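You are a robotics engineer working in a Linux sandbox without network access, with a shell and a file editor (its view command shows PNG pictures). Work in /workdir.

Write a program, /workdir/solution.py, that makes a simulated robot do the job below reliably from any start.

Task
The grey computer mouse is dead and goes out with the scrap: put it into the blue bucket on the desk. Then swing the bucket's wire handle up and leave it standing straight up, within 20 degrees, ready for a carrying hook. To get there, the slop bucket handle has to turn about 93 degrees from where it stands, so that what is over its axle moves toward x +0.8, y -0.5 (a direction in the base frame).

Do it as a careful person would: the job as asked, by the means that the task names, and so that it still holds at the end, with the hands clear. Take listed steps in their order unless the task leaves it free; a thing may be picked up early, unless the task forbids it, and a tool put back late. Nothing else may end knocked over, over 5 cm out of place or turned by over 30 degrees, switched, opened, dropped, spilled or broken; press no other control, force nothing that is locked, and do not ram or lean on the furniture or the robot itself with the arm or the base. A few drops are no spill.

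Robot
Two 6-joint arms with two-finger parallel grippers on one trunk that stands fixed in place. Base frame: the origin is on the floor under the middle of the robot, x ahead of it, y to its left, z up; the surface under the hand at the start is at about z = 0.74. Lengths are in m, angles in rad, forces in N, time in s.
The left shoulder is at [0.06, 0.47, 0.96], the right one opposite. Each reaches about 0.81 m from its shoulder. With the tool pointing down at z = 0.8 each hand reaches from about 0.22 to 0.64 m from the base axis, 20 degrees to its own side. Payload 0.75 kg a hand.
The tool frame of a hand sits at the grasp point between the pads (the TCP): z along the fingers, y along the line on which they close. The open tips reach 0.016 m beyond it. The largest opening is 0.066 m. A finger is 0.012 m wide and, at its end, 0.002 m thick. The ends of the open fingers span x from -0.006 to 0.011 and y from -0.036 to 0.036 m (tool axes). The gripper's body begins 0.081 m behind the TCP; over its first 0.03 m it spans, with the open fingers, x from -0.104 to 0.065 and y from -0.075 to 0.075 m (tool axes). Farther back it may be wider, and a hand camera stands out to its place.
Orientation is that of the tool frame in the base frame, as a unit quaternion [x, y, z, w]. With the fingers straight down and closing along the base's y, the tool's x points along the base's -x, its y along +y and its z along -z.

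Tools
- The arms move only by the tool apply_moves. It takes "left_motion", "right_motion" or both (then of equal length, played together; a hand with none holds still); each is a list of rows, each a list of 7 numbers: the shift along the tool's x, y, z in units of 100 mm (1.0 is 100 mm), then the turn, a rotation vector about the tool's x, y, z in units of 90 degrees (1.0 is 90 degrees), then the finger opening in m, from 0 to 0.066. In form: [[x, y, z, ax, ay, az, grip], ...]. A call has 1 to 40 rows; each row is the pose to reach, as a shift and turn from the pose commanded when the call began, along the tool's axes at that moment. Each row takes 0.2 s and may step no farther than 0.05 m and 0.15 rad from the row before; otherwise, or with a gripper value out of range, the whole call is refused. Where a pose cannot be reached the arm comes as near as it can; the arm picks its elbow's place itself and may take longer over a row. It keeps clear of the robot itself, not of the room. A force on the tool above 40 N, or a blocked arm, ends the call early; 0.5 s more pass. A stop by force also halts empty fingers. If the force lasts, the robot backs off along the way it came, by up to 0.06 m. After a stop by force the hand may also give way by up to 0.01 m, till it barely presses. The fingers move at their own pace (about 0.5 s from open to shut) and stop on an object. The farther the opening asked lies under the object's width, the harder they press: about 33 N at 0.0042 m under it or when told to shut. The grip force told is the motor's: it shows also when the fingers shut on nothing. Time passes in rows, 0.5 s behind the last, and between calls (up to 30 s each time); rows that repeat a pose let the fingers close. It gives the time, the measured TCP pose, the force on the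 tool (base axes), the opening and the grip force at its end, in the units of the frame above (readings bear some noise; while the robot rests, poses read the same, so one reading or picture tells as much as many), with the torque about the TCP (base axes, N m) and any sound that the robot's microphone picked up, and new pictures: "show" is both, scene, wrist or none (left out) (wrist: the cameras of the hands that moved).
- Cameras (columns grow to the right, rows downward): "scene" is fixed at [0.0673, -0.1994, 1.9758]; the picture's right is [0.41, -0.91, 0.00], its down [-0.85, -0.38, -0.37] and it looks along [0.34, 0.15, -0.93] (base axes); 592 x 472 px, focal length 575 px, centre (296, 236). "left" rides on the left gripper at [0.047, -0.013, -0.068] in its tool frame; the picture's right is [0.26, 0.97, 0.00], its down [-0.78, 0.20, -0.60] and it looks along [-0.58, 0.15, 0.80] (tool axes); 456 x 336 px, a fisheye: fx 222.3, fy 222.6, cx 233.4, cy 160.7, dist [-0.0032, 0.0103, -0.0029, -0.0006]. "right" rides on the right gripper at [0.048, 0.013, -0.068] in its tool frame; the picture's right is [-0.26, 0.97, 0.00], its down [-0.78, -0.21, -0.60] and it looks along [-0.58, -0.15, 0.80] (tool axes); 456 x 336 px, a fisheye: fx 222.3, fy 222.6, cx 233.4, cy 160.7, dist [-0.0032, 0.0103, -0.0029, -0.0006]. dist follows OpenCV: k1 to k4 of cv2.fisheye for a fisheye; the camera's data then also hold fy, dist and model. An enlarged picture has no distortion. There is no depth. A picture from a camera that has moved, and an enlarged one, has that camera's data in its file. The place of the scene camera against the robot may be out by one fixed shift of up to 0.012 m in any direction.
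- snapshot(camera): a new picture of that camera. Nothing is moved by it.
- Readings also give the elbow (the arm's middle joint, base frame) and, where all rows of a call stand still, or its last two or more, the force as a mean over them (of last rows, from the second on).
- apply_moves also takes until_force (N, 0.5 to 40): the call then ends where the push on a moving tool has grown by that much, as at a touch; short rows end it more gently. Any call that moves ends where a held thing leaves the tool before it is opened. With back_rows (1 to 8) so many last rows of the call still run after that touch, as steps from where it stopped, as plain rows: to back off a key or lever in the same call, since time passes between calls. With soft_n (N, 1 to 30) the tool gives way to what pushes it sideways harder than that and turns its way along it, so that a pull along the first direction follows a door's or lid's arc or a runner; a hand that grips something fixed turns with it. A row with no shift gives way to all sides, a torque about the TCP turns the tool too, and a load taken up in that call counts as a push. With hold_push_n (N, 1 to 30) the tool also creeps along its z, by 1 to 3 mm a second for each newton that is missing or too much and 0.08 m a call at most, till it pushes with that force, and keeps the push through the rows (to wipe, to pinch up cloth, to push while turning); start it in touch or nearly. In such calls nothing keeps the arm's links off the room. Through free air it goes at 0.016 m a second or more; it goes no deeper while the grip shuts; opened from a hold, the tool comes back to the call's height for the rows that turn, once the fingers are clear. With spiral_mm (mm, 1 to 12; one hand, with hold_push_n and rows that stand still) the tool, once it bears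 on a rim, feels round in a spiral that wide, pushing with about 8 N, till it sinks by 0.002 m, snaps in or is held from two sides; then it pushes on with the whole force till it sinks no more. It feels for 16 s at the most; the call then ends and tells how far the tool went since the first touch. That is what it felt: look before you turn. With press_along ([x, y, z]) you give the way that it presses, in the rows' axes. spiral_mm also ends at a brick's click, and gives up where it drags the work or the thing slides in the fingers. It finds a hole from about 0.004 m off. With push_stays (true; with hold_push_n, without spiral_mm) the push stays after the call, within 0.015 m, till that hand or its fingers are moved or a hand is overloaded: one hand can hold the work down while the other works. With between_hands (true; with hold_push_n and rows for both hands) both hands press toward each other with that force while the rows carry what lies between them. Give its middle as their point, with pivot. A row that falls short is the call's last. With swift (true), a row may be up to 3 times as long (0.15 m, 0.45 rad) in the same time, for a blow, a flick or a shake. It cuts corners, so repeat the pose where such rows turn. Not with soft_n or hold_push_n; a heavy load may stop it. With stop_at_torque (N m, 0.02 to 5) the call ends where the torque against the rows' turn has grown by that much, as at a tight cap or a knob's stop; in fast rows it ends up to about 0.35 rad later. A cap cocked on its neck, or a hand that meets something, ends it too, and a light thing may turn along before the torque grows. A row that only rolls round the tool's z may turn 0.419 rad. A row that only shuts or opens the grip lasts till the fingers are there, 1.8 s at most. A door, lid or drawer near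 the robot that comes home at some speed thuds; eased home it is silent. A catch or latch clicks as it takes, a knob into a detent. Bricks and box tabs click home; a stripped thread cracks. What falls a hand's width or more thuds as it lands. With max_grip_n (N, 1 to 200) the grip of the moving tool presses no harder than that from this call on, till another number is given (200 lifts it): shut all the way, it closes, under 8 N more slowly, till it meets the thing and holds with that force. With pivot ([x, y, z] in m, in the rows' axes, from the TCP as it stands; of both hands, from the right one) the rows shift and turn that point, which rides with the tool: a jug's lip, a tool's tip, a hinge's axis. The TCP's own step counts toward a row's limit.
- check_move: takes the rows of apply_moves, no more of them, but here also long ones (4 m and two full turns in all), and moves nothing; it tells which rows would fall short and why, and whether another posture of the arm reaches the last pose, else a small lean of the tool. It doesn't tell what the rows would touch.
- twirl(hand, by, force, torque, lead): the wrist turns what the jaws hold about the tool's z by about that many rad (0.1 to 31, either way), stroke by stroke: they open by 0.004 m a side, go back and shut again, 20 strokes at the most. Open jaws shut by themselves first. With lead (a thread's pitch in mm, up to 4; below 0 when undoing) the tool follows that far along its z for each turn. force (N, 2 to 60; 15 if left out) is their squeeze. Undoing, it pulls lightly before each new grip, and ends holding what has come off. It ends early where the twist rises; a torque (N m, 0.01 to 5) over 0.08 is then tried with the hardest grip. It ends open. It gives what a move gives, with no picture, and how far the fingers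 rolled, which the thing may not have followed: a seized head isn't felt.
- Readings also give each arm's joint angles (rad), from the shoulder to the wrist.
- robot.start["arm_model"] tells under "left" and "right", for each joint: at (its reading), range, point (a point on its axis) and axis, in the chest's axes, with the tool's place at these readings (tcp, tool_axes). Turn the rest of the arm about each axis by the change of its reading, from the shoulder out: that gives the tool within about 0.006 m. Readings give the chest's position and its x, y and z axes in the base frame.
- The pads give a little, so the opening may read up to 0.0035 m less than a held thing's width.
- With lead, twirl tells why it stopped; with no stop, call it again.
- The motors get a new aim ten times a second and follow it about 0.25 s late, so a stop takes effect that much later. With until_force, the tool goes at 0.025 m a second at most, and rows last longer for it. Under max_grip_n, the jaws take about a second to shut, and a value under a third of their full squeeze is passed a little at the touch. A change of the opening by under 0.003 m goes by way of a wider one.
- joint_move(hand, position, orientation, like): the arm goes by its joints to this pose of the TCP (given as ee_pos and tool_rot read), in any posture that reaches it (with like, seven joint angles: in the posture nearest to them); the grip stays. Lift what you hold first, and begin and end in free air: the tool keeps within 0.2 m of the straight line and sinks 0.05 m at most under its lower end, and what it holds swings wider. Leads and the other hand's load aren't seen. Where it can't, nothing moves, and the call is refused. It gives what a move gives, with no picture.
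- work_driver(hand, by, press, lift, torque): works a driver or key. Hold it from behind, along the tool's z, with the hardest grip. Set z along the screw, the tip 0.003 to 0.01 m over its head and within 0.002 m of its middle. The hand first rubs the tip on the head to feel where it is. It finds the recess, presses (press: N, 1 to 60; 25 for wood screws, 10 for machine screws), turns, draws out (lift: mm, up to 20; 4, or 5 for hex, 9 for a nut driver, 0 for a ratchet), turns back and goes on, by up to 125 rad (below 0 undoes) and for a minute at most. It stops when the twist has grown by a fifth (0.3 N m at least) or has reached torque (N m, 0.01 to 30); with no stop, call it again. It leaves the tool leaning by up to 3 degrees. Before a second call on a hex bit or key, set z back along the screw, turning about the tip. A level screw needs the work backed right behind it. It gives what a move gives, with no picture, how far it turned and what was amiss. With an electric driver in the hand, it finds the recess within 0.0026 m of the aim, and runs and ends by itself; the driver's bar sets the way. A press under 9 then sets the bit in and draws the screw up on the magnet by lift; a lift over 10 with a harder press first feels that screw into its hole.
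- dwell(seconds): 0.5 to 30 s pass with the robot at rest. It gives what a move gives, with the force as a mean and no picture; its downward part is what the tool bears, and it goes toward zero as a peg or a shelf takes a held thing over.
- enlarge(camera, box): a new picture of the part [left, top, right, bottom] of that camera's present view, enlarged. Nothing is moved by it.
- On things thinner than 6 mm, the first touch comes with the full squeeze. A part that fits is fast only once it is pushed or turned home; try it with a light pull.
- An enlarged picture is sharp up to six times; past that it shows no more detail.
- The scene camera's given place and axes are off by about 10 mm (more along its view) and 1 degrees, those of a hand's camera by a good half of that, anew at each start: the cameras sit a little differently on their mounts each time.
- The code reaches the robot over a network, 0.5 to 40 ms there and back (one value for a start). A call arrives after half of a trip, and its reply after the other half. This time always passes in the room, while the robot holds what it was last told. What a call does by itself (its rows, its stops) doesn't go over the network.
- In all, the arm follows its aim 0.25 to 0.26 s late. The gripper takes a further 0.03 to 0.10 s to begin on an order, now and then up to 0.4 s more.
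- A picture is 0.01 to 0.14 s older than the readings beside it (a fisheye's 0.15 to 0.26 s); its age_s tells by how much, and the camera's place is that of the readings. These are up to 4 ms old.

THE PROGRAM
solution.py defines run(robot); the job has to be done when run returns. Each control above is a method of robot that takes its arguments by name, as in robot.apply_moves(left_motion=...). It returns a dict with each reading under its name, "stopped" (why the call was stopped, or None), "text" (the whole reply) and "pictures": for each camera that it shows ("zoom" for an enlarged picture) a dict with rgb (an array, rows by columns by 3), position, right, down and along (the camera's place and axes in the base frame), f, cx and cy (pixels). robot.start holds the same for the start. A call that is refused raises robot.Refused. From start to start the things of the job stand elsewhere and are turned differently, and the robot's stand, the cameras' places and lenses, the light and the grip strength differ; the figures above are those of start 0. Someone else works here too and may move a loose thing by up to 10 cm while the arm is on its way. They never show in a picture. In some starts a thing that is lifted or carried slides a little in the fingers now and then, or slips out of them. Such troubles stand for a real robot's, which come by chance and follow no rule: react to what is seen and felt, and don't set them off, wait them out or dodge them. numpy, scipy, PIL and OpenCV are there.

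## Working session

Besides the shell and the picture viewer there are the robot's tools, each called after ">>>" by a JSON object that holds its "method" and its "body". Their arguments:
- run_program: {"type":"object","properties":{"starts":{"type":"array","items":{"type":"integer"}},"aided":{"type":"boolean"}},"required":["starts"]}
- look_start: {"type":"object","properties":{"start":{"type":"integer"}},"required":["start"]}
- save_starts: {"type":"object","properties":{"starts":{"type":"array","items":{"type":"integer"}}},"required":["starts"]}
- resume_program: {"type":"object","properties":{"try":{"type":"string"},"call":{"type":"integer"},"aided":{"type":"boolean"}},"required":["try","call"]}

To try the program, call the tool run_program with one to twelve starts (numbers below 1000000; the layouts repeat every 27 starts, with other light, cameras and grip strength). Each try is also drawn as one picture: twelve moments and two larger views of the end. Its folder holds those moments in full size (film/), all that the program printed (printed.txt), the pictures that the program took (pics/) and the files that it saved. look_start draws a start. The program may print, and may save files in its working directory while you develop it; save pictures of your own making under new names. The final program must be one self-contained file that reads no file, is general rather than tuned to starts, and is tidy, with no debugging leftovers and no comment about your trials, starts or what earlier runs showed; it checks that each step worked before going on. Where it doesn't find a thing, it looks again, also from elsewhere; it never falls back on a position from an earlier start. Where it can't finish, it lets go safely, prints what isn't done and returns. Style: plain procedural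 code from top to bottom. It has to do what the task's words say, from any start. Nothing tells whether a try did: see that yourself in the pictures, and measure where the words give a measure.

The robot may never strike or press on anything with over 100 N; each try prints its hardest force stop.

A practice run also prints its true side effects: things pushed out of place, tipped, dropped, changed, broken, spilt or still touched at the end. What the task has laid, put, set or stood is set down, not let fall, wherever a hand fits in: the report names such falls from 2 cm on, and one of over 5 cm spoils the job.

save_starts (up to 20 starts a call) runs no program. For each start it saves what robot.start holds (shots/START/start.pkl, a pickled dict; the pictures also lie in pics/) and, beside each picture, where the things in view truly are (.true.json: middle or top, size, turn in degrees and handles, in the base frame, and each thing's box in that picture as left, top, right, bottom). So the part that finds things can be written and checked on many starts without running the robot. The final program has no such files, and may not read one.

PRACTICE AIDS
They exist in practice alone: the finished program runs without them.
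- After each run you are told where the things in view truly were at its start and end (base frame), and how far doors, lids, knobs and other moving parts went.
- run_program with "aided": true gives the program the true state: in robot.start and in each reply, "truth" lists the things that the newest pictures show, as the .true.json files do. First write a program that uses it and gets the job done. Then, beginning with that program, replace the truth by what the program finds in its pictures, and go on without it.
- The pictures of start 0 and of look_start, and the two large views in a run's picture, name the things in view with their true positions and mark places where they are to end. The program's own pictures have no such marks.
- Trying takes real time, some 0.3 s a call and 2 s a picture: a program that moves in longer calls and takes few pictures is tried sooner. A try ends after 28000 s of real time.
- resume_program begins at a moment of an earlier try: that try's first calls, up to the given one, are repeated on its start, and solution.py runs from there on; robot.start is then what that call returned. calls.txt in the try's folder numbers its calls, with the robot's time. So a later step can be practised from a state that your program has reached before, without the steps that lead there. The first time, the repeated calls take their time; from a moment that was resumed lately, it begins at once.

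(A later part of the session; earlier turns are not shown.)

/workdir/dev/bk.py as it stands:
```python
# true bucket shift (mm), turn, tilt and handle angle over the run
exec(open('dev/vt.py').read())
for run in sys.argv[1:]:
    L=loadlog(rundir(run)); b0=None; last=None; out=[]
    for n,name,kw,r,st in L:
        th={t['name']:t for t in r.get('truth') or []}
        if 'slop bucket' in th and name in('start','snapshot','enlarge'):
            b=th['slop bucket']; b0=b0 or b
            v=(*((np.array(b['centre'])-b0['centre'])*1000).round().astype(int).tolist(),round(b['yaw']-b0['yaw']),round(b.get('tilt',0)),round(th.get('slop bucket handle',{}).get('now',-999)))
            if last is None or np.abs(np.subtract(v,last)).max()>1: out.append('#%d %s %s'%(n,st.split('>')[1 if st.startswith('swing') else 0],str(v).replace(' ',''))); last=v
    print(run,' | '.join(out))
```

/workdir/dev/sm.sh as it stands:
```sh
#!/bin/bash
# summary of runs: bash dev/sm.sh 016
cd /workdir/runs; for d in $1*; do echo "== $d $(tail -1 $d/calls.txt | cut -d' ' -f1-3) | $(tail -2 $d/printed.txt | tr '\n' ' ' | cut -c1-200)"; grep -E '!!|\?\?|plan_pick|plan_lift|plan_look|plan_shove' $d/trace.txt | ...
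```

>>> {"method": "run_program", "body": {"starts": [72,1,26,39,65,82], "aided": true}}

```text
start 72: the program ran to its end; ended at 207 s after 137 calls; force stops 0; side effects: none; picture: runs/036_start72/film.png
truly, at the start (base frame, m): grey mouse middle [0.553, -0.402, 0.762], turned -118.0 degrees; slop bucket middle [0.46, 0.085, 0.872], turned -24.0 degrees; slop bucket handle middle [0.407, -0.037, 0.978], turned to 93.0 degrees (shut 93.0, open -93.0); grey headphones middle [0.52, -0.685, 1.121], turned -90.0 degrees; computer music button middle [0.376, 0.469, 0.788], slid to -0.0 (shut 0.0, open 0.003); computer backup button middle [0.376, 0.511, 0.788], slid to -0.0 (shut 0.0, open 0.003); computer write button middle [0.376, 0.553, 0.788], slid to -0.0 (shut 0.0, open 0.003); computer power button middle [0.376, 0.595, 0.788], slid to -0.0 (shut 0.0, open 0.003); white memory card middle [0.29, 0.41, 0.759], turned -90.0 degrees; red memory card middle [0.23, 0.41, 0.759], turned -90.0 degrees; blue memory card middle [0.21, 0.41, 0.759], turned -90.0 degrees; computer middle [0.45, 0.51, 0.785], turned -90.0 degrees; memory card rack middle [0.25, 0.41, 0.747], turned -90.0 degrees
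truly, at the end (base frame, m): grey mouse middle [0.477, 0.098, 0.763], turned 95.0 degrees; slop bucket middle [0.461, 0.086, 0.872], turned -24.0 degrees; slop bucket handle middle [0.459, 0.083, 1.118], turned to 1.4 degrees (shut 93.0, open -93.0); grey headphones middle [0.52, -0.685, 1.121], turned -90.0 degrees; computer write button middle [0.376, 0.553, 0.788], slid to -0.0 (shut 0.0, open 0.003); computer power button middle [0.376, 0.595, 0.788], slid to -0.0 (shut 0.0, open 0.003); computer backup button middle [0.376, 0.511, 0.788], slid to -0.0 (shut 0.0, open 0.003); computer music button middle [0.376, 0.469, 0.788], slid to -0.0 (shut 0.0, open 0.003); blue memory card middle [0.21, 0.41, 0.759], turned -90.0 degrees; red memory card middle [0.23, 0.41, 0.759], turned -90.0 degrees; black memory card middle [0.25, 0.41, 0.759], turned -90.0 degrees; green memory card middle [0.27, 0.41, 0.759], turned -90.0 degrees; white memory card middle [0.29, 0.41, 0.759], turned -90.0 degrees; memory card rack middle [0.25, 0.41, 0.747], turned -90.0 degrees; mouse mat middle [0.486, -0.3, 0.741], turned 180.0 degrees; computer middle [0.45, 0.51, 0.785], turned -90.0 degrees
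truly, parts that move: slop bucket handle turns from 93 (shut) to -93 (open) degrees: 93 at the start, 1.4 to 93 on the way, 1.4 at the end; computer music button slides from 0 (shut) to 3 (open) mm: -0 at the start, -0 to -0 on the way, -0 at the end; computer backup button slides from 0 (shut) to 3 (open) mm: -0 at the start, -0 to -0 on the way, -0 at the end; computer write button slides from 0 (shut) to 3 (open) mm: -0 at the start, -0 to -0 on the way, -0 at the end; computer power button slides from 0 (shut) to 3 (open) mm: -0 at the start, -0 to -0 on the way, -0 at the end
The mouse lies in the bucket and the handle stands upright.

start 1: the program ran to its end; ended at 190 s after 135 calls; force stops 0; side effects: none; picture: runs/036_start1/film.png
truly, at the start (base frame, m): grey mouse middle [0.548, -0.402, 0.762], turned -118.0 degrees; slop bucket middle [0.477, 0.128, 0.872], turned 16.0 degrees; slop bucket handle middle [0.515, 0.001, 0.978], turned to 93.0 degrees (shut 93.0, open -93.0); grey headphones middle [0.52, -0.685, 1.121], turned -90.0 degrees; computer music button middle [0.376, 0.469, 0.788], slid to -0.0 (shut 0.0, open 0.003); computer backup button middle [0.376, 0.511, 0.788], slid to -0.0 (shut 0.0, open 0.003); computer write button middle [0.376, 0.553, 0.788], slid to -0.0 (shut 0.0, open 0.003); computer power button middle [0.376, 0.595, 0.788], slid to -0.0 (shut 0.0, open 0.003); inkjet scanner output flap middle [0.573, -0.502, 1.446], turned to -0.0 degrees (shut 0.0, open 62.0); white memory card middle [0.29, 0.41, 0.759], turned -90.0 degrees; green memory card middle [0.27, 0.41, 0.759], turned -90.0 degrees; black memory card middle [0.25, 0.41, 0.759], turned -90.0 degrees; red memory card middle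 [0.23, 0.41, 0.759], turned -90.0 degrees; computer middle [0.45, 0.51, 0.785], turned -90.0 degrees; blue memory card middle [0.21, 0.41, 0.759], turned -90.0 degrees; memory card rack middle [0.25, 0.41, 0.747], turned -90.0 degrees
truly, at the end (base frame, m): grey mouse middle [0.494, 0.123, 0.763], turned 97.0 degrees; slop bucket middle [0.477, 0.128, 0.872], turned 17.0 degrees; slop bucket handle middle [0.478, 0.124, 1.118], turned to 1.4 degrees (shut 93.0, open -93.0); grey headphones middle [0.52, -0.685, 1.121], turned -90.0 degrees; computer write button middle [0.376, 0.553, 0.788], slid to -0.0 (shut 0.0, open 0.003); computer backup button middle [0.376, 0.511, 0.788], slid to -0.0 (shut 0.0, open 0.003); computer music button middle [0.376, 0.469, 0.788], slid to -0.0 (shut 0.0, open 0.003); blue memory card middle [0.21, 0.41, 0.759], turned -90.0 degrees; red memory card middle [0.23, 0.41, 0.759], turned -90.0 degrees; black memory card middle [0.25, 0.41, 0.759], turned -90.0 degrees; green memory card middle [0.27, 0.41, 0.759], turned -90.0 degrees; white memory card middle [0.29, 0.41, 0.759], turned -90.0 degrees; memory card rack middle [0.25, 0.41, 0.747], turned -90.0 degrees; mouse mat middle [0.481, -0.3, 0.741], turned 180.0 degrees; computer middle [0.45, 0.51, 0.785], turned -90.0 degrees
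truly, parts that move: slop bucket handle turns from 93 (shut) to -93 (open) degrees: 93 at the start, 1.4 to 93 on the way, 1.4 at the end; computer music button slides from 0 (shut) to 3 (open) mm: -0 at the start, -0 to -0 on the way, -0 at the end; computer backup button slides from 0 (shut) to 3 (open) mm: -0 at the start, -0 to -0 on the way, -0 at the end; computer write button slides from 0 (shut) to 3 (open) mm: -0 at the start, -0 to -0 on the way, -0 at the end; computer power button slides from 0 (shut) to 3 (open) mm: -0 at the start, -0 to -0 on the way, -0 at the end; inkjet scanner output flap turns from 0 (shut) to 62 (open) degrees: -0 at the start, -0 to -0 on the way, -0 at the end; microphone turns from 0 (shut) to 80 (open) degrees: 0 at the start, 0 to 0 on the way, 0 at the end; curved monitor power switch turns from 0 (shut) to 24 (open) degrees: 24 at the start, 24 to 24 on the way, 24 at the end
The mouse lies in the bucket and the handle stands upright.

start 26: the program ran to its end; ended at 214 s after 152 calls; force stops 0; side effects: none; picture: runs/036_start26/film.png
truly, at the start (base frame, m): grey mouse middle [0.554, -0.202, 0.762], turned -118.0 degrees; slop bucket middle [0.432, 0.297, 0.872], turned 91.0 degrees; slop bucket handle middle [0.565, 0.299, 0.978], turned to 93.0 degrees (shut 93.0, open -93.0); grey headphones middle [0.52, -0.485, 1.121], turned -90.0 degrees; blue memory card middle [0.21, 0.61, 0.759], turned -90.0 degrees; memory card rack middle [0.25, 0.61, 0.747], turned -90.0 degrees; channel one fader middle [0.492, -0.655, 0.802], slid to -0.0 (shut 0.0, open 0.055)
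truly, at the end (base frame, m): grey mouse middle [0.477, 0.229, 0.763], turned 33.0 degrees; slop bucket middle [0.453, 0.24, 0.872], turned 98.0 degrees; slop bucket handle middle [0.452, 0.24, 1.118], turned to -0.3 degrees (shut 93.0, open -93.0); grey headphones middle [0.52, -0.485, 1.121], turned -90.0 degrees; blue memory card middle [0.21, 0.61, 0.759], turned -90.0 degrees; red memory card middle [0.23, 0.61, 0.759], turned -90.0 degrees; black memory card middle [0.25, 0.61, 0.759], turned -90.0 degrees; green memory card middle [0.27, 0.61, 0.759], turned -90.0 degrees; white memory card middle [0.29, 0.61, 0.759], turned -90.0 degrees; memory card rack middle [0.25, 0.61, 0.747], turned -90.0 degrees; computer music button middle [0.376, 0.669, 0.788], slid to -0.0 (shut 0.0, open 0.003); channel one pan knob middle [0.58, -0.655, 0.822], turned to 120.0 degrees (shut 0.0, open 240.0)
truly, parts that move: slop bucket handle turns from 93 (shut) to -93 (open) degrees: 93 at the start, -0.3 to 93 on the way, -0.3 at the end; channel one fader slides from 0 (shut) to 55 (open) mm: -0 at the start, -0 to -0 on the way, -0 at the end; channel one pan knob turns from 0 (shut) to 240 (open) degrees: 120 at the start, 120 to 120 on the way, 120 at the end; curved monitor power switch turns from 0 (shut) to 24 (open) degrees: 24 at the start, 24 to 24 on the way, 24 at the end; computer music button slides from 0 (shut) to 3 (open) mm: -0 at the start, -0 to -0 on the way, -0 at the end; microphone turns from 0 (shut) to 80 (open) degrees: 0 at the start, 0 to 0 on the way, 0 at the end
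The mouse lies in the bucket and the handle stands upright.

start 39: the program ran to its end; ended at 145 s after 104 calls; force stops 0; side effects: none; picture: runs/036_start39/film.png
truly, at the start (base frame, m): grey mouse middle [0.46, 0.032, 0.762], turned -118.0 degrees; slop bucket middle [0.413, 0.466, 0.872], turned -174.0 degrees; slop bucket handle middle [0.398, 0.598, 0.978], turned to 93.0 degrees (shut 93.0, open -93.0); grey headphones middle [0.47, -0.435, 1.121], turned -90.0 degrees; channel one fader middle [0.442, -0.605, 0.802], slid to -0.0 (shut 0.0, open 0.055); channel two fader middle [0.442, -0.635, 0.802], slid to -0.0 (shut 0.0, open 0.055); channel one pan knob middle [0.53, -0.605, 0.822], turned to 120.0 degrees (shut 0.0, open 240.0); channel two pan knob middle [0.53, -0.635, 0.822], turned to 120.0 degrees (shut 0.0, open 240.0); channel one send knob middle [0.572, -0.605, 0.83], turned to -0.0 degrees (shut 0.0, open 240.0); channel three pan knob middle [0.53, -0.665, 0.822], turned to 120.0 degrees (shut 0.0, open 240.0); channel two send knob middle [0.572, -0.635, 0.83], turned to -0.0 degrees (shut 0.0, open 240.0); channel four pan knob middle [0.53, -0.695, 0.822], turned to 120.0 degrees (shut 0.0, open 240.0); channel three send knob middle [0.572, -0.665, 0.83], turned to -0.0 degrees (shut 0.0, open 240.0); channel one bass knob middle [0.614, -0.605, 0.838], turned to 120.0 degrees (shut 0.0, open 240.0); channel two bass knob middle [0.614, -0.635, 0.838], turned to 120.0 degrees (shut 0.0, open 240.0); channel four send knob middle [0.572, -0.695, 0.83], turned to -0.0 degrees (shut 0.0, open 240.0)
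truly, at the end (base frame, m): grey mouse middle [0.406, 0.46, 0.763], turned -59.0 degrees; slop bucket middle [0.413, 0.465, 0.872], turned -173.0 degrees; slop bucket handle middle [0.413, 0.469, 1.118], turned to 1.4 degrees (shut 93.0, open -93.0); grey headphones middle [0.47, -0.435, 1.121], turned -90.0 degrees; channel one fader middle [0.442, -0.605, 0.802], slid to -0.0 (shut 0.0, open 0.055); channel two fader middle [0.442, -0.635, 0.802], slid to -0.0 (shut 0.0, open 0.055); channel three fader middle [0.458, -0.665, 0.805], slid to 0.017 (shut 0.0, open 0.055); channel one pan knob middle [0.53, -0.605, 0.822], turned to 120.0 degrees (shut 0.0, open 240.0); green memory card middle [0.22, 0.66, 0.759], turned -90.0 degrees; white memory card middle [0.24, 0.66, 0.759], turned -90.0 degrees; black memory card middle [0.2, 0.66, 0.759], turned -90.0 degrees; red memory card middle [0.18, 0.66, 0.759], turned -90.0 degrees; channel two pan knob middle [0.53, -0.635, 0.822], turned to 120.0 degrees (shut 0.0, open 240.0); blue memory card middle [0.16, 0.66, 0.759], turned -90.0 degrees; channel four fader middle [0.478, -0.695, 0.809], slid to 0.0374 (shut 0.0, open 0.055); memory card rack middle [0.2, 0.66, 0.747], turned -90.0 degrees
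truly, parts that move: slop bucket handle turns from 93 (shut) to -93 (open) degrees: 93 at the start, 1.4 to 93 on the way, 1.4 at the end; channel one fader slides from 0 (shut) to 55 (open) mm: -0 at the start, -0 to -0 on the way, -0 at the end; channel two fader slides from 0 (shut) to 55 (open) mm: -0 at the start, -0 to -0 on the way, -0 at the end; channel one pan knob turns from 0 (shut) to 240 (open) degrees: 120 at the start, 120 to 120 on the way, 120 at the end; channel two pan knob turns from 0 (shut) to 240 (open) degrees: 120 at the start, 120 to 120 on the way, 120 at the end; channel one send knob turns from 0 (shut) to 240 (open) degrees: -0 at the start, -0 to -0 on the way, -0 at the end; channel three pan knob turns from 0 (shut) to 240 (open) degrees: 120 at the start, 120 to 120 on the way, 120 at the end; channel two send knob turns from 0 (shut) to 240 (open) degrees: -0 at the start, -0 to -0 on the way, -0 at the end
The mouse lies in the bucket and the handle stands upright.

start 65: the program ran to its end; ended at 283 s after 195 calls; force stops 0; side effects: none; picture: runs/036_start65/film.png
truly, at the start (base frame, m): grey mouse middle [0.547, -0.402, 0.762], turned -118.0 degrees; slop bucket middle [0.463, 0.089, 0.872], turned -67.0 degrees; slop bucket handle middle [0.341, 0.038, 0.978], turned to 93.0 degrees (shut 93.0, open -93.0); grey headphones middle [0.52, -0.685, 1.121], turned -90.0 degrees; computer music button middle [0.376, 0.469, 0.788], slid to -0.0 (shut 0.0, open 0.003); computer backup button middle [0.376, 0.511, 0.788], slid to -0.0 (shut 0.0, open 0.003); computer write button middle [0.376, 0.553, 0.788], slid to -0.0 (shut 0.0, open 0.003); white memory card middle [0.29, 0.41, 0.759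], turned -90.0 degrees; green memory card middle [0.27, 0.41, 0.759], turned -90.0 degrees; black memory card middle [0.25, 0.41, 0.759], turned -90.0 degrees; red memory card middle [0.23, 0.41, 0.759], turned -90.0 degrees; blue memory card middle [0.21, 0.41, 0.759], turned -90.0 degrees; computer middle [0.45, 0.51, 0.785], turned -90.0 degrees; memory card rack middle [0.25, 0.41, 0.747], turned -90.0 degrees
truly, at the end (base frame, m): grey mouse middle [0.485, 0.082, 0.763], turned 81.0 degrees; slop bucket middle [0.464, 0.089, 0.872], turned -67.0 degrees; slop bucket handle middle [0.464, 0.089, 1.118], turned to 0.2 degrees (shut 93.0, open -93.0); grey headphones middle [0.52, -0.685, 1.121], turned -90.0 degrees; computer write button middle [0.376, 0.553, 0.788], slid to -0.0 (shut 0.0, open 0.003); computer power button middle [0.376, 0.595, 0.788], slid to -0.0 (shut 0.0, open 0.003); computer backup button middle [0.376, 0.511, 0.788], slid to -0.0 (shut 0.0, open 0.003); computer music button middle [0.376, 0.469, 0.788], slid to -0.0 (shut 0.0, open 0.003); blue memory card middle [0.21, 0.41, 0.759], turned -90.0 degrees; red memory card middle [0.23, 0.41, 0.759], turned -90.0 degrees; black memory card middle [0.25, 0.41, 0.759], turned -90.0 degrees; microphone middle [0.396, -0.72, 1.338], turned to 0.0 degrees (shut 0.0, open 80.0); green memory card middle [0.27, 0.41, 0.759], turned -90.0 degrees; white memory card middle [0.29, 0.41, 0.759], turned -90.0 degrees; mouse mat middle [0.48, -0.3, 0.741], turned -180.0 degrees; memory card rack middle [0.25, 0.41, 0.747], turned -90.0 degrees
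truly, parts that move: slop bucket handle turns from 93 (shut) to -93 (open) degrees: 93 at the start, 0.2 to 93 on the way, 0.2 at the end; computer music button slides from 0 (shut) to 3 (open) mm: -0 at the start, -0 to -0 on the way, -0 at the end; computer backup button slides from 0 (shut) to 3 (open) mm: -0 at the start, -0 to -0 on the way, -0 at the end; computer write button slides from 0 (shut) to 3 (open) mm: -0 at the start, -0 to -0 on the way, -0 at the end; computer power button slides from 0 (shut) to 3 (open) mm: -0 at the start, -0 to -0 on the way, -0 at the end; microphone turns from 0 (shut) to 80 (open) degrees: 0 at the start, 0 to 0 on the way, 0 at the end; curved monitor power switch turns from 0 (shut) to 24 (open) degrees: 24 at the start, 24 to 24 on the way, 24 at the end
The mouse has slipped from the fingers.
The mouse has slipped from the fingers.
The mouse lies in the bucket and the handle stands upright.

start 82: the program ran to its end; ended at 256 s after 181 calls; force stops 0; side effects: none; picture: runs/036_start82/film.png
truly, at the start (base frame, m): grey mouse middle [0.548, -0.402, 0.762], turned -118.0 degrees; slop bucket middle [0.477, 0.128, 0.872], turned 16.0 degrees; slop bucket handle middle [0.515, 0.001, 0.978], turned to 93.0 degrees (shut 93.0, open -93.0); grey headphones middle [0.52, -0.685, 1.121], turned -90.0 degrees; computer music button middle [0.376, 0.469, 0.788], slid to -0.0 (shut 0.0, open 0.003); computer backup button middle [0.376, 0.511, 0.788], slid to -0.0 (shut 0.0, open 0.003); computer write button middle [0.376, 0.553, 0.788], slid to -0.0 (shut 0.0, open 0.003); white memory card middle [0.29, 0.41, 0.759], turned -90.0 degrees; red memory card middle [0.23, 0.41, 0.759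], turned -90.0 degrees; computer middle [0.45, 0.51, 0.785], turned -90.0 degrees; blue memory card middle [0.21, 0.41, 0.759], turned -90.0 degrees; memory card rack middle [0.25, 0.41, 0.747], turned -90.0 degrees
truly, at the end (base frame, m): grey mouse middle [0.505, 0.115, 0.763], turned 96.0 degrees; slop bucket middle [0.477, 0.127, 0.872], turned 17.0 degrees; slop bucket handle middle [0.478, 0.125, 1.118], turned to 0.7 degrees (shut 93.0, open -93.0); grey headphones middle [0.52, -0.685, 1.121], turned -90.0 degrees; computer backup button middle [0.376, 0.511, 0.788], slid to -0.0 (shut 0.0, open 0.003); computer music button middle [0.376, 0.469, 0.788], slid to -0.0 (shut 0.0, open 0.003); blue memory card middle [0.21, 0.41, 0.759], turned -90.0 degrees; red memory card middle [0.23, 0.41, 0.759], turned -90.0 degrees; black memory card middle [0.25, 0.41, 0.759], turned -90.0 degrees; green memory card middle [0.27, 0.41, 0.759], turned -90.0 degrees; white memory card middle [0.29, 0.41, 0.759], turned -90.0 degrees; memory card rack middle [0.25, 0.41, 0.747], turned -90.0 degrees; mouse mat middle [0.481, -0.301, 0.741], turned -180.0 degrees; computer middle [0.45, 0.51, 0.785], turned -90.0 degrees
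truly, parts that move: slop bucket handle turns from 93 (shut) to -93 (open) degrees: 93 at the start, 0.7 to 93 on the way, 0.7 at the end; computer music button slides from 0 (shut) to 3 (open) mm: -0 at the start, -0 to -0 on the way, -0 at the end; computer backup button slides from 0 (shut) to 3 (open) mm: -0 at the start, -0 to -0 on the way, -0 at the end; computer write button slides from 0 (shut) to 3 (open) mm: -0 at the start, -0 to -0 on the way, -0 at the end; curved monitor power switch turns from 0 (shut) to 24 (open) degrees: 24 at the start, 24 to 24 on the way, 24 at the end; computer power button slides from 0 (shut) to 3 (open) mm: -0 at the start, -0 to -0 on the way, -0 at the end
The mouse has slipped from the fingers.
The mouse lies in the bucket and the handle stands upright.
```

```bash
cd /workdir; rm -rf dev/parts_v8; cp -r dev/parts dev/parts_v8; W=160 bash dev/sm.sh 035; python dev/bk.py 35.239; python dev/bk.py 36.26; for d in runs/036_*; do grep -E 'scene mouse' $d/trace.txt | sed -E 's/ +/ /g' | cut -c1-150; done; W=140 bash dev/sm.sh 036 | grep -E '==|!!|plan_pick'
```

```text
== 035_start239 306 426.0 s | The mouse has slipped from the fingers. The mouse lies in the bucket and the handle stands upright. 
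 plan_pick left tilt 37 side -0.7 room 0.029 None from [ 0.406 -0.071 2.857]
 plan_pick left tilt 48 side -1.0 room 0.007 None from [ 0.438 -0.059 2.887]
#53 210.8 move_mouse>pick>glide l 6 [ 0.397 -0.043 0.794] F [ 2 -3 -1] w 0.0002 !! stopped in row 6 (left hand): the held thing left the tool
 ?? glide failed left
 plan_pick left tilt 48 side -1.0 room 0.012 None from [ 0.432 -0.058 2.883]
#110 277.9 move_mouse>lay_in_bucket>over_bucket>hoist>follow l 10 [ 0.404 -0.095 0.874] F [ 4 -13 0] w 0.0001 !! stopped in row 9 (left hand): the held thing le
 plan_pick left tilt 35 side -0.9 room 0.026 None from [ 0.408 -0.076 3.008]
 plan_lift 0.024 left [ 0 47 -4 -1] 3.8s
35.239 #0  (0,0,0,0,0,93) | #196 scoop (0,0,0,0,0,73) | #199 sweep (1,-3,0,1,0,45) | #202 sweep (1,-3,0,1,0,15) | #205 true_up (1,-3,0,1,0,2) | #208 true_up (1,-3,0,1,0,-1)
36.26 #0  (0,0,0,0,0,93) | #50 move_mouse (25,-53,0,7,0,93) | #136 scoop (22,-56,0,7,0,70) | #139 sweep (21,-57,0,7,0,40) | #142 sweep (21,-57,0,7,0,13) | #145 true_up (21,-57,0,7,0,0)
 s9 scene mouse ok [0.61, 0.61, 0.61, 0.32, 'n226/235'] [ 0.559 -0.409 0.761 -0.494 0.009] err [ 0.011 -0.007 -0.001 -0.005 0.009] 0.5s
 s11 scene mouse ok [0.5, 0.5, 'n145/235'] [ 0.557 -0.408 0.762 -0.497 0.011] err [ 0.009 -0.006 -0. -0.008 0.011] 0.1s
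 s25 scene mouse ok [0.64, 0.64, 'n230/230'] [ 0.422 -0.131 0.761 2.37 0.008] err [ 0.006 0.003 -0. -0.004 -0.044] 0.2s
 s6 scene mouse ok [0.66, 0.65, 0.65, 0.32, 'n230/230'] [ 0.553 -0.201 0.761 -0.496 0. ] err [-0.001 0.001 -0.001 -0.007 0. ] 0.4s
 s8 scene mouse ?? MISS [0.39, 0.39, 'n88/230'] [ 0.552 -0.201 0.761 -0.496 0.001] err [-0.002 0.001 -0.001 -0.007 0.001] 0.1s
 s23 scene mouse ok [0.65, 0.65, 0.65, 0.64, 'n232/232'] [ 0.371 -0.096 0.761 1.894 0.008] err [-0.006 -0. -0.001 0.009 0.008] 0.4s
 s29 scene mouse ?? MISS [] [ 0.371 -0.097 0.761 1.894 0.008] err [-0.006 -0.001 -0.001 0.009 0.008] 0.0s
 s7 scene mouse ok [0.72, 0.72, 0.72, 0.29, 'n228/228'] [ 0.442 0.017 0.761 -0.484 0.007] err [-0.018 -0.015 -0.001 0.005 0.007] 0.4s
 s13 scene mouse ?? MISS [0.37, 0.37, 'n80/229'] [ 0.442 0.022 0.761 -0.483 0.006] err [-0.018 -0.01 -0.001 0.006 0.006] 0.1s
 s8 scene mouse ok [0.69, 0.69, 0.69, 0.28, 'n227/227'] [ 0.54 -0.399 0.761 -0.498 0.005] err [-0.007 0.003 -0.001 -0.009 0.005] 0.5s
 s10 scene mouse ?? MISS [0.08, 0.08, 'n16/227'] [ 0.542 -0.401 0.761 -0.498 0.005] err [-0.005 0.001 -0.001 -0.009 0.005] 0.1s
 s20 scene mouse ok [0.7, 0.7, 0.7, 0.33, 'n227/227'] [ 0.54 -0.399 0.761 -0.482 0.006] err [-0.006 0.002 -0.001 -0.01 0.006] 0.4s
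 s22 scene mouse ?? MISS [0.07, 0.0, 'n13/227'] [ 0.541 -0.399 0.761 -0.481 0.006] err [-0.005 0.002 -0.001 -0.01 0.006] 0.1s
 s31 scene mouse ok [0.7, 0.7, 0.69, 0.33, 'n230/230'] [ 0.534 -0.376 0.76 -0.903 0.008] err [-0.006 0.001 -0.002 -0.012 0.008] 0.4s
 s33 scene mouse ?? MISS [] [ 0.534 -0.376 0.76 -0.902 0.008] err [-0.006 0.001 -0.002 -0.012 0.008] 0.0s
 s46 scene mouse ?? MISS [0.31, 0.31, 'n78/235'] [ 0.382 -0.128 0.76 2.45 0.006] err [-0.005 0.001 -0.001 -0.028 -0.046] 0.1s
 s9 scene mouse ok [0.64, 0.63, 0.63, 0.35, 'n224/224'] [ 0.554 -0.427 0.761 -0.476 0.004] err [ 0.001 -0.025 -0.001 0.012 0.004] 0.4s
 s11 scene mouse ok [0.48, 0.48, 'n108/224'] [ 0.55 -0.425 0.761 -0.476 0.01 ] err [-0.003 -0.023 -0.001 0.013 0.01 ] 0.1s
 s24 scene mouse ok [0.6, 0.6, 'n200/234'] [ 0.387 -0.159 0.761 2.557 0.005] err [-0.007 -0.007 -0.001 0.008 0.005] 0.1s
 s9 scene mouse ok [0.62, 0.62, 0.61, 0.31, 'n233/233'] [ 0.546 -0.442 0.761 -0.492 0.003] err [-0.002 -0.04 -0.001 -0.004 0.003] 0.4s
 s11 scene mouse ok [0.45, 0.45, 'n113/233'] [ 0.546 -0.44 0.761 -0.492 0.007] err [-0.002 -0.038 -0.001 -0.003 0.007] 0.1s
 s25 scene mouse ok [0.62, 0.62, 'n208/230'] [ 0.415 -0.154 0.76 2.383 0.014] err [ 0.004 -0.008 -0.002 -0.008 -0.056] 0.1s
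 s38 scene mouse ok [0.6, 0.6, 0.6, 0.29, 'n230/230'] [ 0.413 -0.134 0.761 2.395 0.008] err [ 0.004 0.005 -0. 0.004 -0.045] 0.5s
 s42 scene mouse ok [0.64, 0.64, 'n227/229'] [ 0.413 -0.134 0.761 2.396 0.01 ] err [ 0.004 0.005 -0. 0.005 -0.042] 0.1s
== 036_start1 135 189.9 s | The mouse lies in the bucket and the handle stands upright. 
 plan_pick right tilt -45 side -0.2 room 0.016 [ 0.418 -0.137] from [ 0.559 -0.409 -0.494]
 plan_pick left tilt 38 side -0.2 room 0.024 None from [ 0.423 -0.131 2.368]
== 036_start26 152 214.0 s | The mouse lies in the bucket and the handle stands upright. 
 plan_pick right tilt -45 side -0.4 room 0.015 [ 0.362 -0.098] from [ 0.553 -0.201 -0.496]
 plan_pick left tilt 20 side -0.2 room 0.034 None from [ 0.371 -0.1 1.868]
 plan_pick left tilt 18 side -0.3 room 0.034 None from [ 0.371 -0.096 1.894]
== 036_start39 104 145.2 s | The mouse lies in the bucket and the handle stands upright. 
 plan_pick left tilt -28 side -0.5 room 0.034 None from [ 0.442 0.017 -0.484]
== 036_start65 195 283.1 s | The mouse has slipped from the fingers. The mouse lies in the bucket and the handle stands upright. 
 plan_pick right tilt -43 side -0.5 room 0.019 [ 0.398 -0.161] from [ 0.54 -0.399 -0.498]
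#33 44.4 move_mouse>pick>glide r 5 [ 0.562 -0.4 0.799] F [-5 -2 1] w 0.0001 !! stopped in row 5 (right hand): the held thing left the tool
 plan_pick right tilt -43 side -0.2 room 0.019 [ 0.389 -0.157] from [ 0.54 -0.399 -0.482]
#61 87.0 move_mouse>set_down>travel>follow r 30 [ 0.523 -0.363 0.823] F [5 4 2] w 0.0 !! stopped in row 12 (right hand): the held thing left
 plan_pick right tilt -47 side -0.9 room 0.010 [ 0.378 -0.135] from [ 0.534 -0.376 -0.903]
 plan_pick left tilt 41 side -0.7 room 0.026 None from [ 0.382 -0.128 2.45 ]
== 036_start72 137 206.8 s | The mouse lies in the bucket and the handle stands upright. 
 plan_pick right tilt -46 side -0.7 room 0.014 [ 0.389 -0.161] from [ 0.554 -0.427 -0.476]
 plan_pick left tilt 40 side -0.7 room 0.021 None from [ 0.393 -0.162 2.553]
== 036_start82 181 256.4 s | The mouse has slipped from the fingers. The mouse lies in the bucket and the handle stands upright. 
 plan_pick right tilt -44 side -0.7 room 0.018 [ 0.412 -0.157] from [ 0.546 -0.442 -0.492]
 plan_pick left tilt 39 side -0.8 room 0.025 None from [ 0.419 -0.151 2.379]
#77 109.5 move_mouse>pick>glide l 6 [ 0.381 -0.106 0.797] F [ 3 -6 -1] w 0.0 !! stopped in row 6 (left hand): the held thing left the tool
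 plan_pick left tilt 40 side -0.8 room 0.030 None from [ 0.413 -0.134 2.395]
```

```bash
cd /workdir && diff -rq dev/parts dev/parts_v8; ls dev/parts; cat dev/build.sh; cat dev/parts/*.py > solution.py; python - <<'E'
s=open('solution.py').read().rstrip()+"\n"
open('solution.py','w').write(s)
E
python -m pyflakes solution.py; wc solution.py; cp solution.py dev/solution_v8.py
```

```text
10_head.py
20_room.py
22_looks.py
24_belief.py
26_clear.py
28_plan.py
30_motion.py
40_sight.py
45_find.py
50_job.py
cd /workdir; cat dev/parts/*.py dev/spy.py > solution.py; python -m pyflakes solution.py 2>/dev/null; python -c "import solution" && wc -l solution.py
 1692 10649 83144 solution.py
python3.13: No module named pyflakes
```

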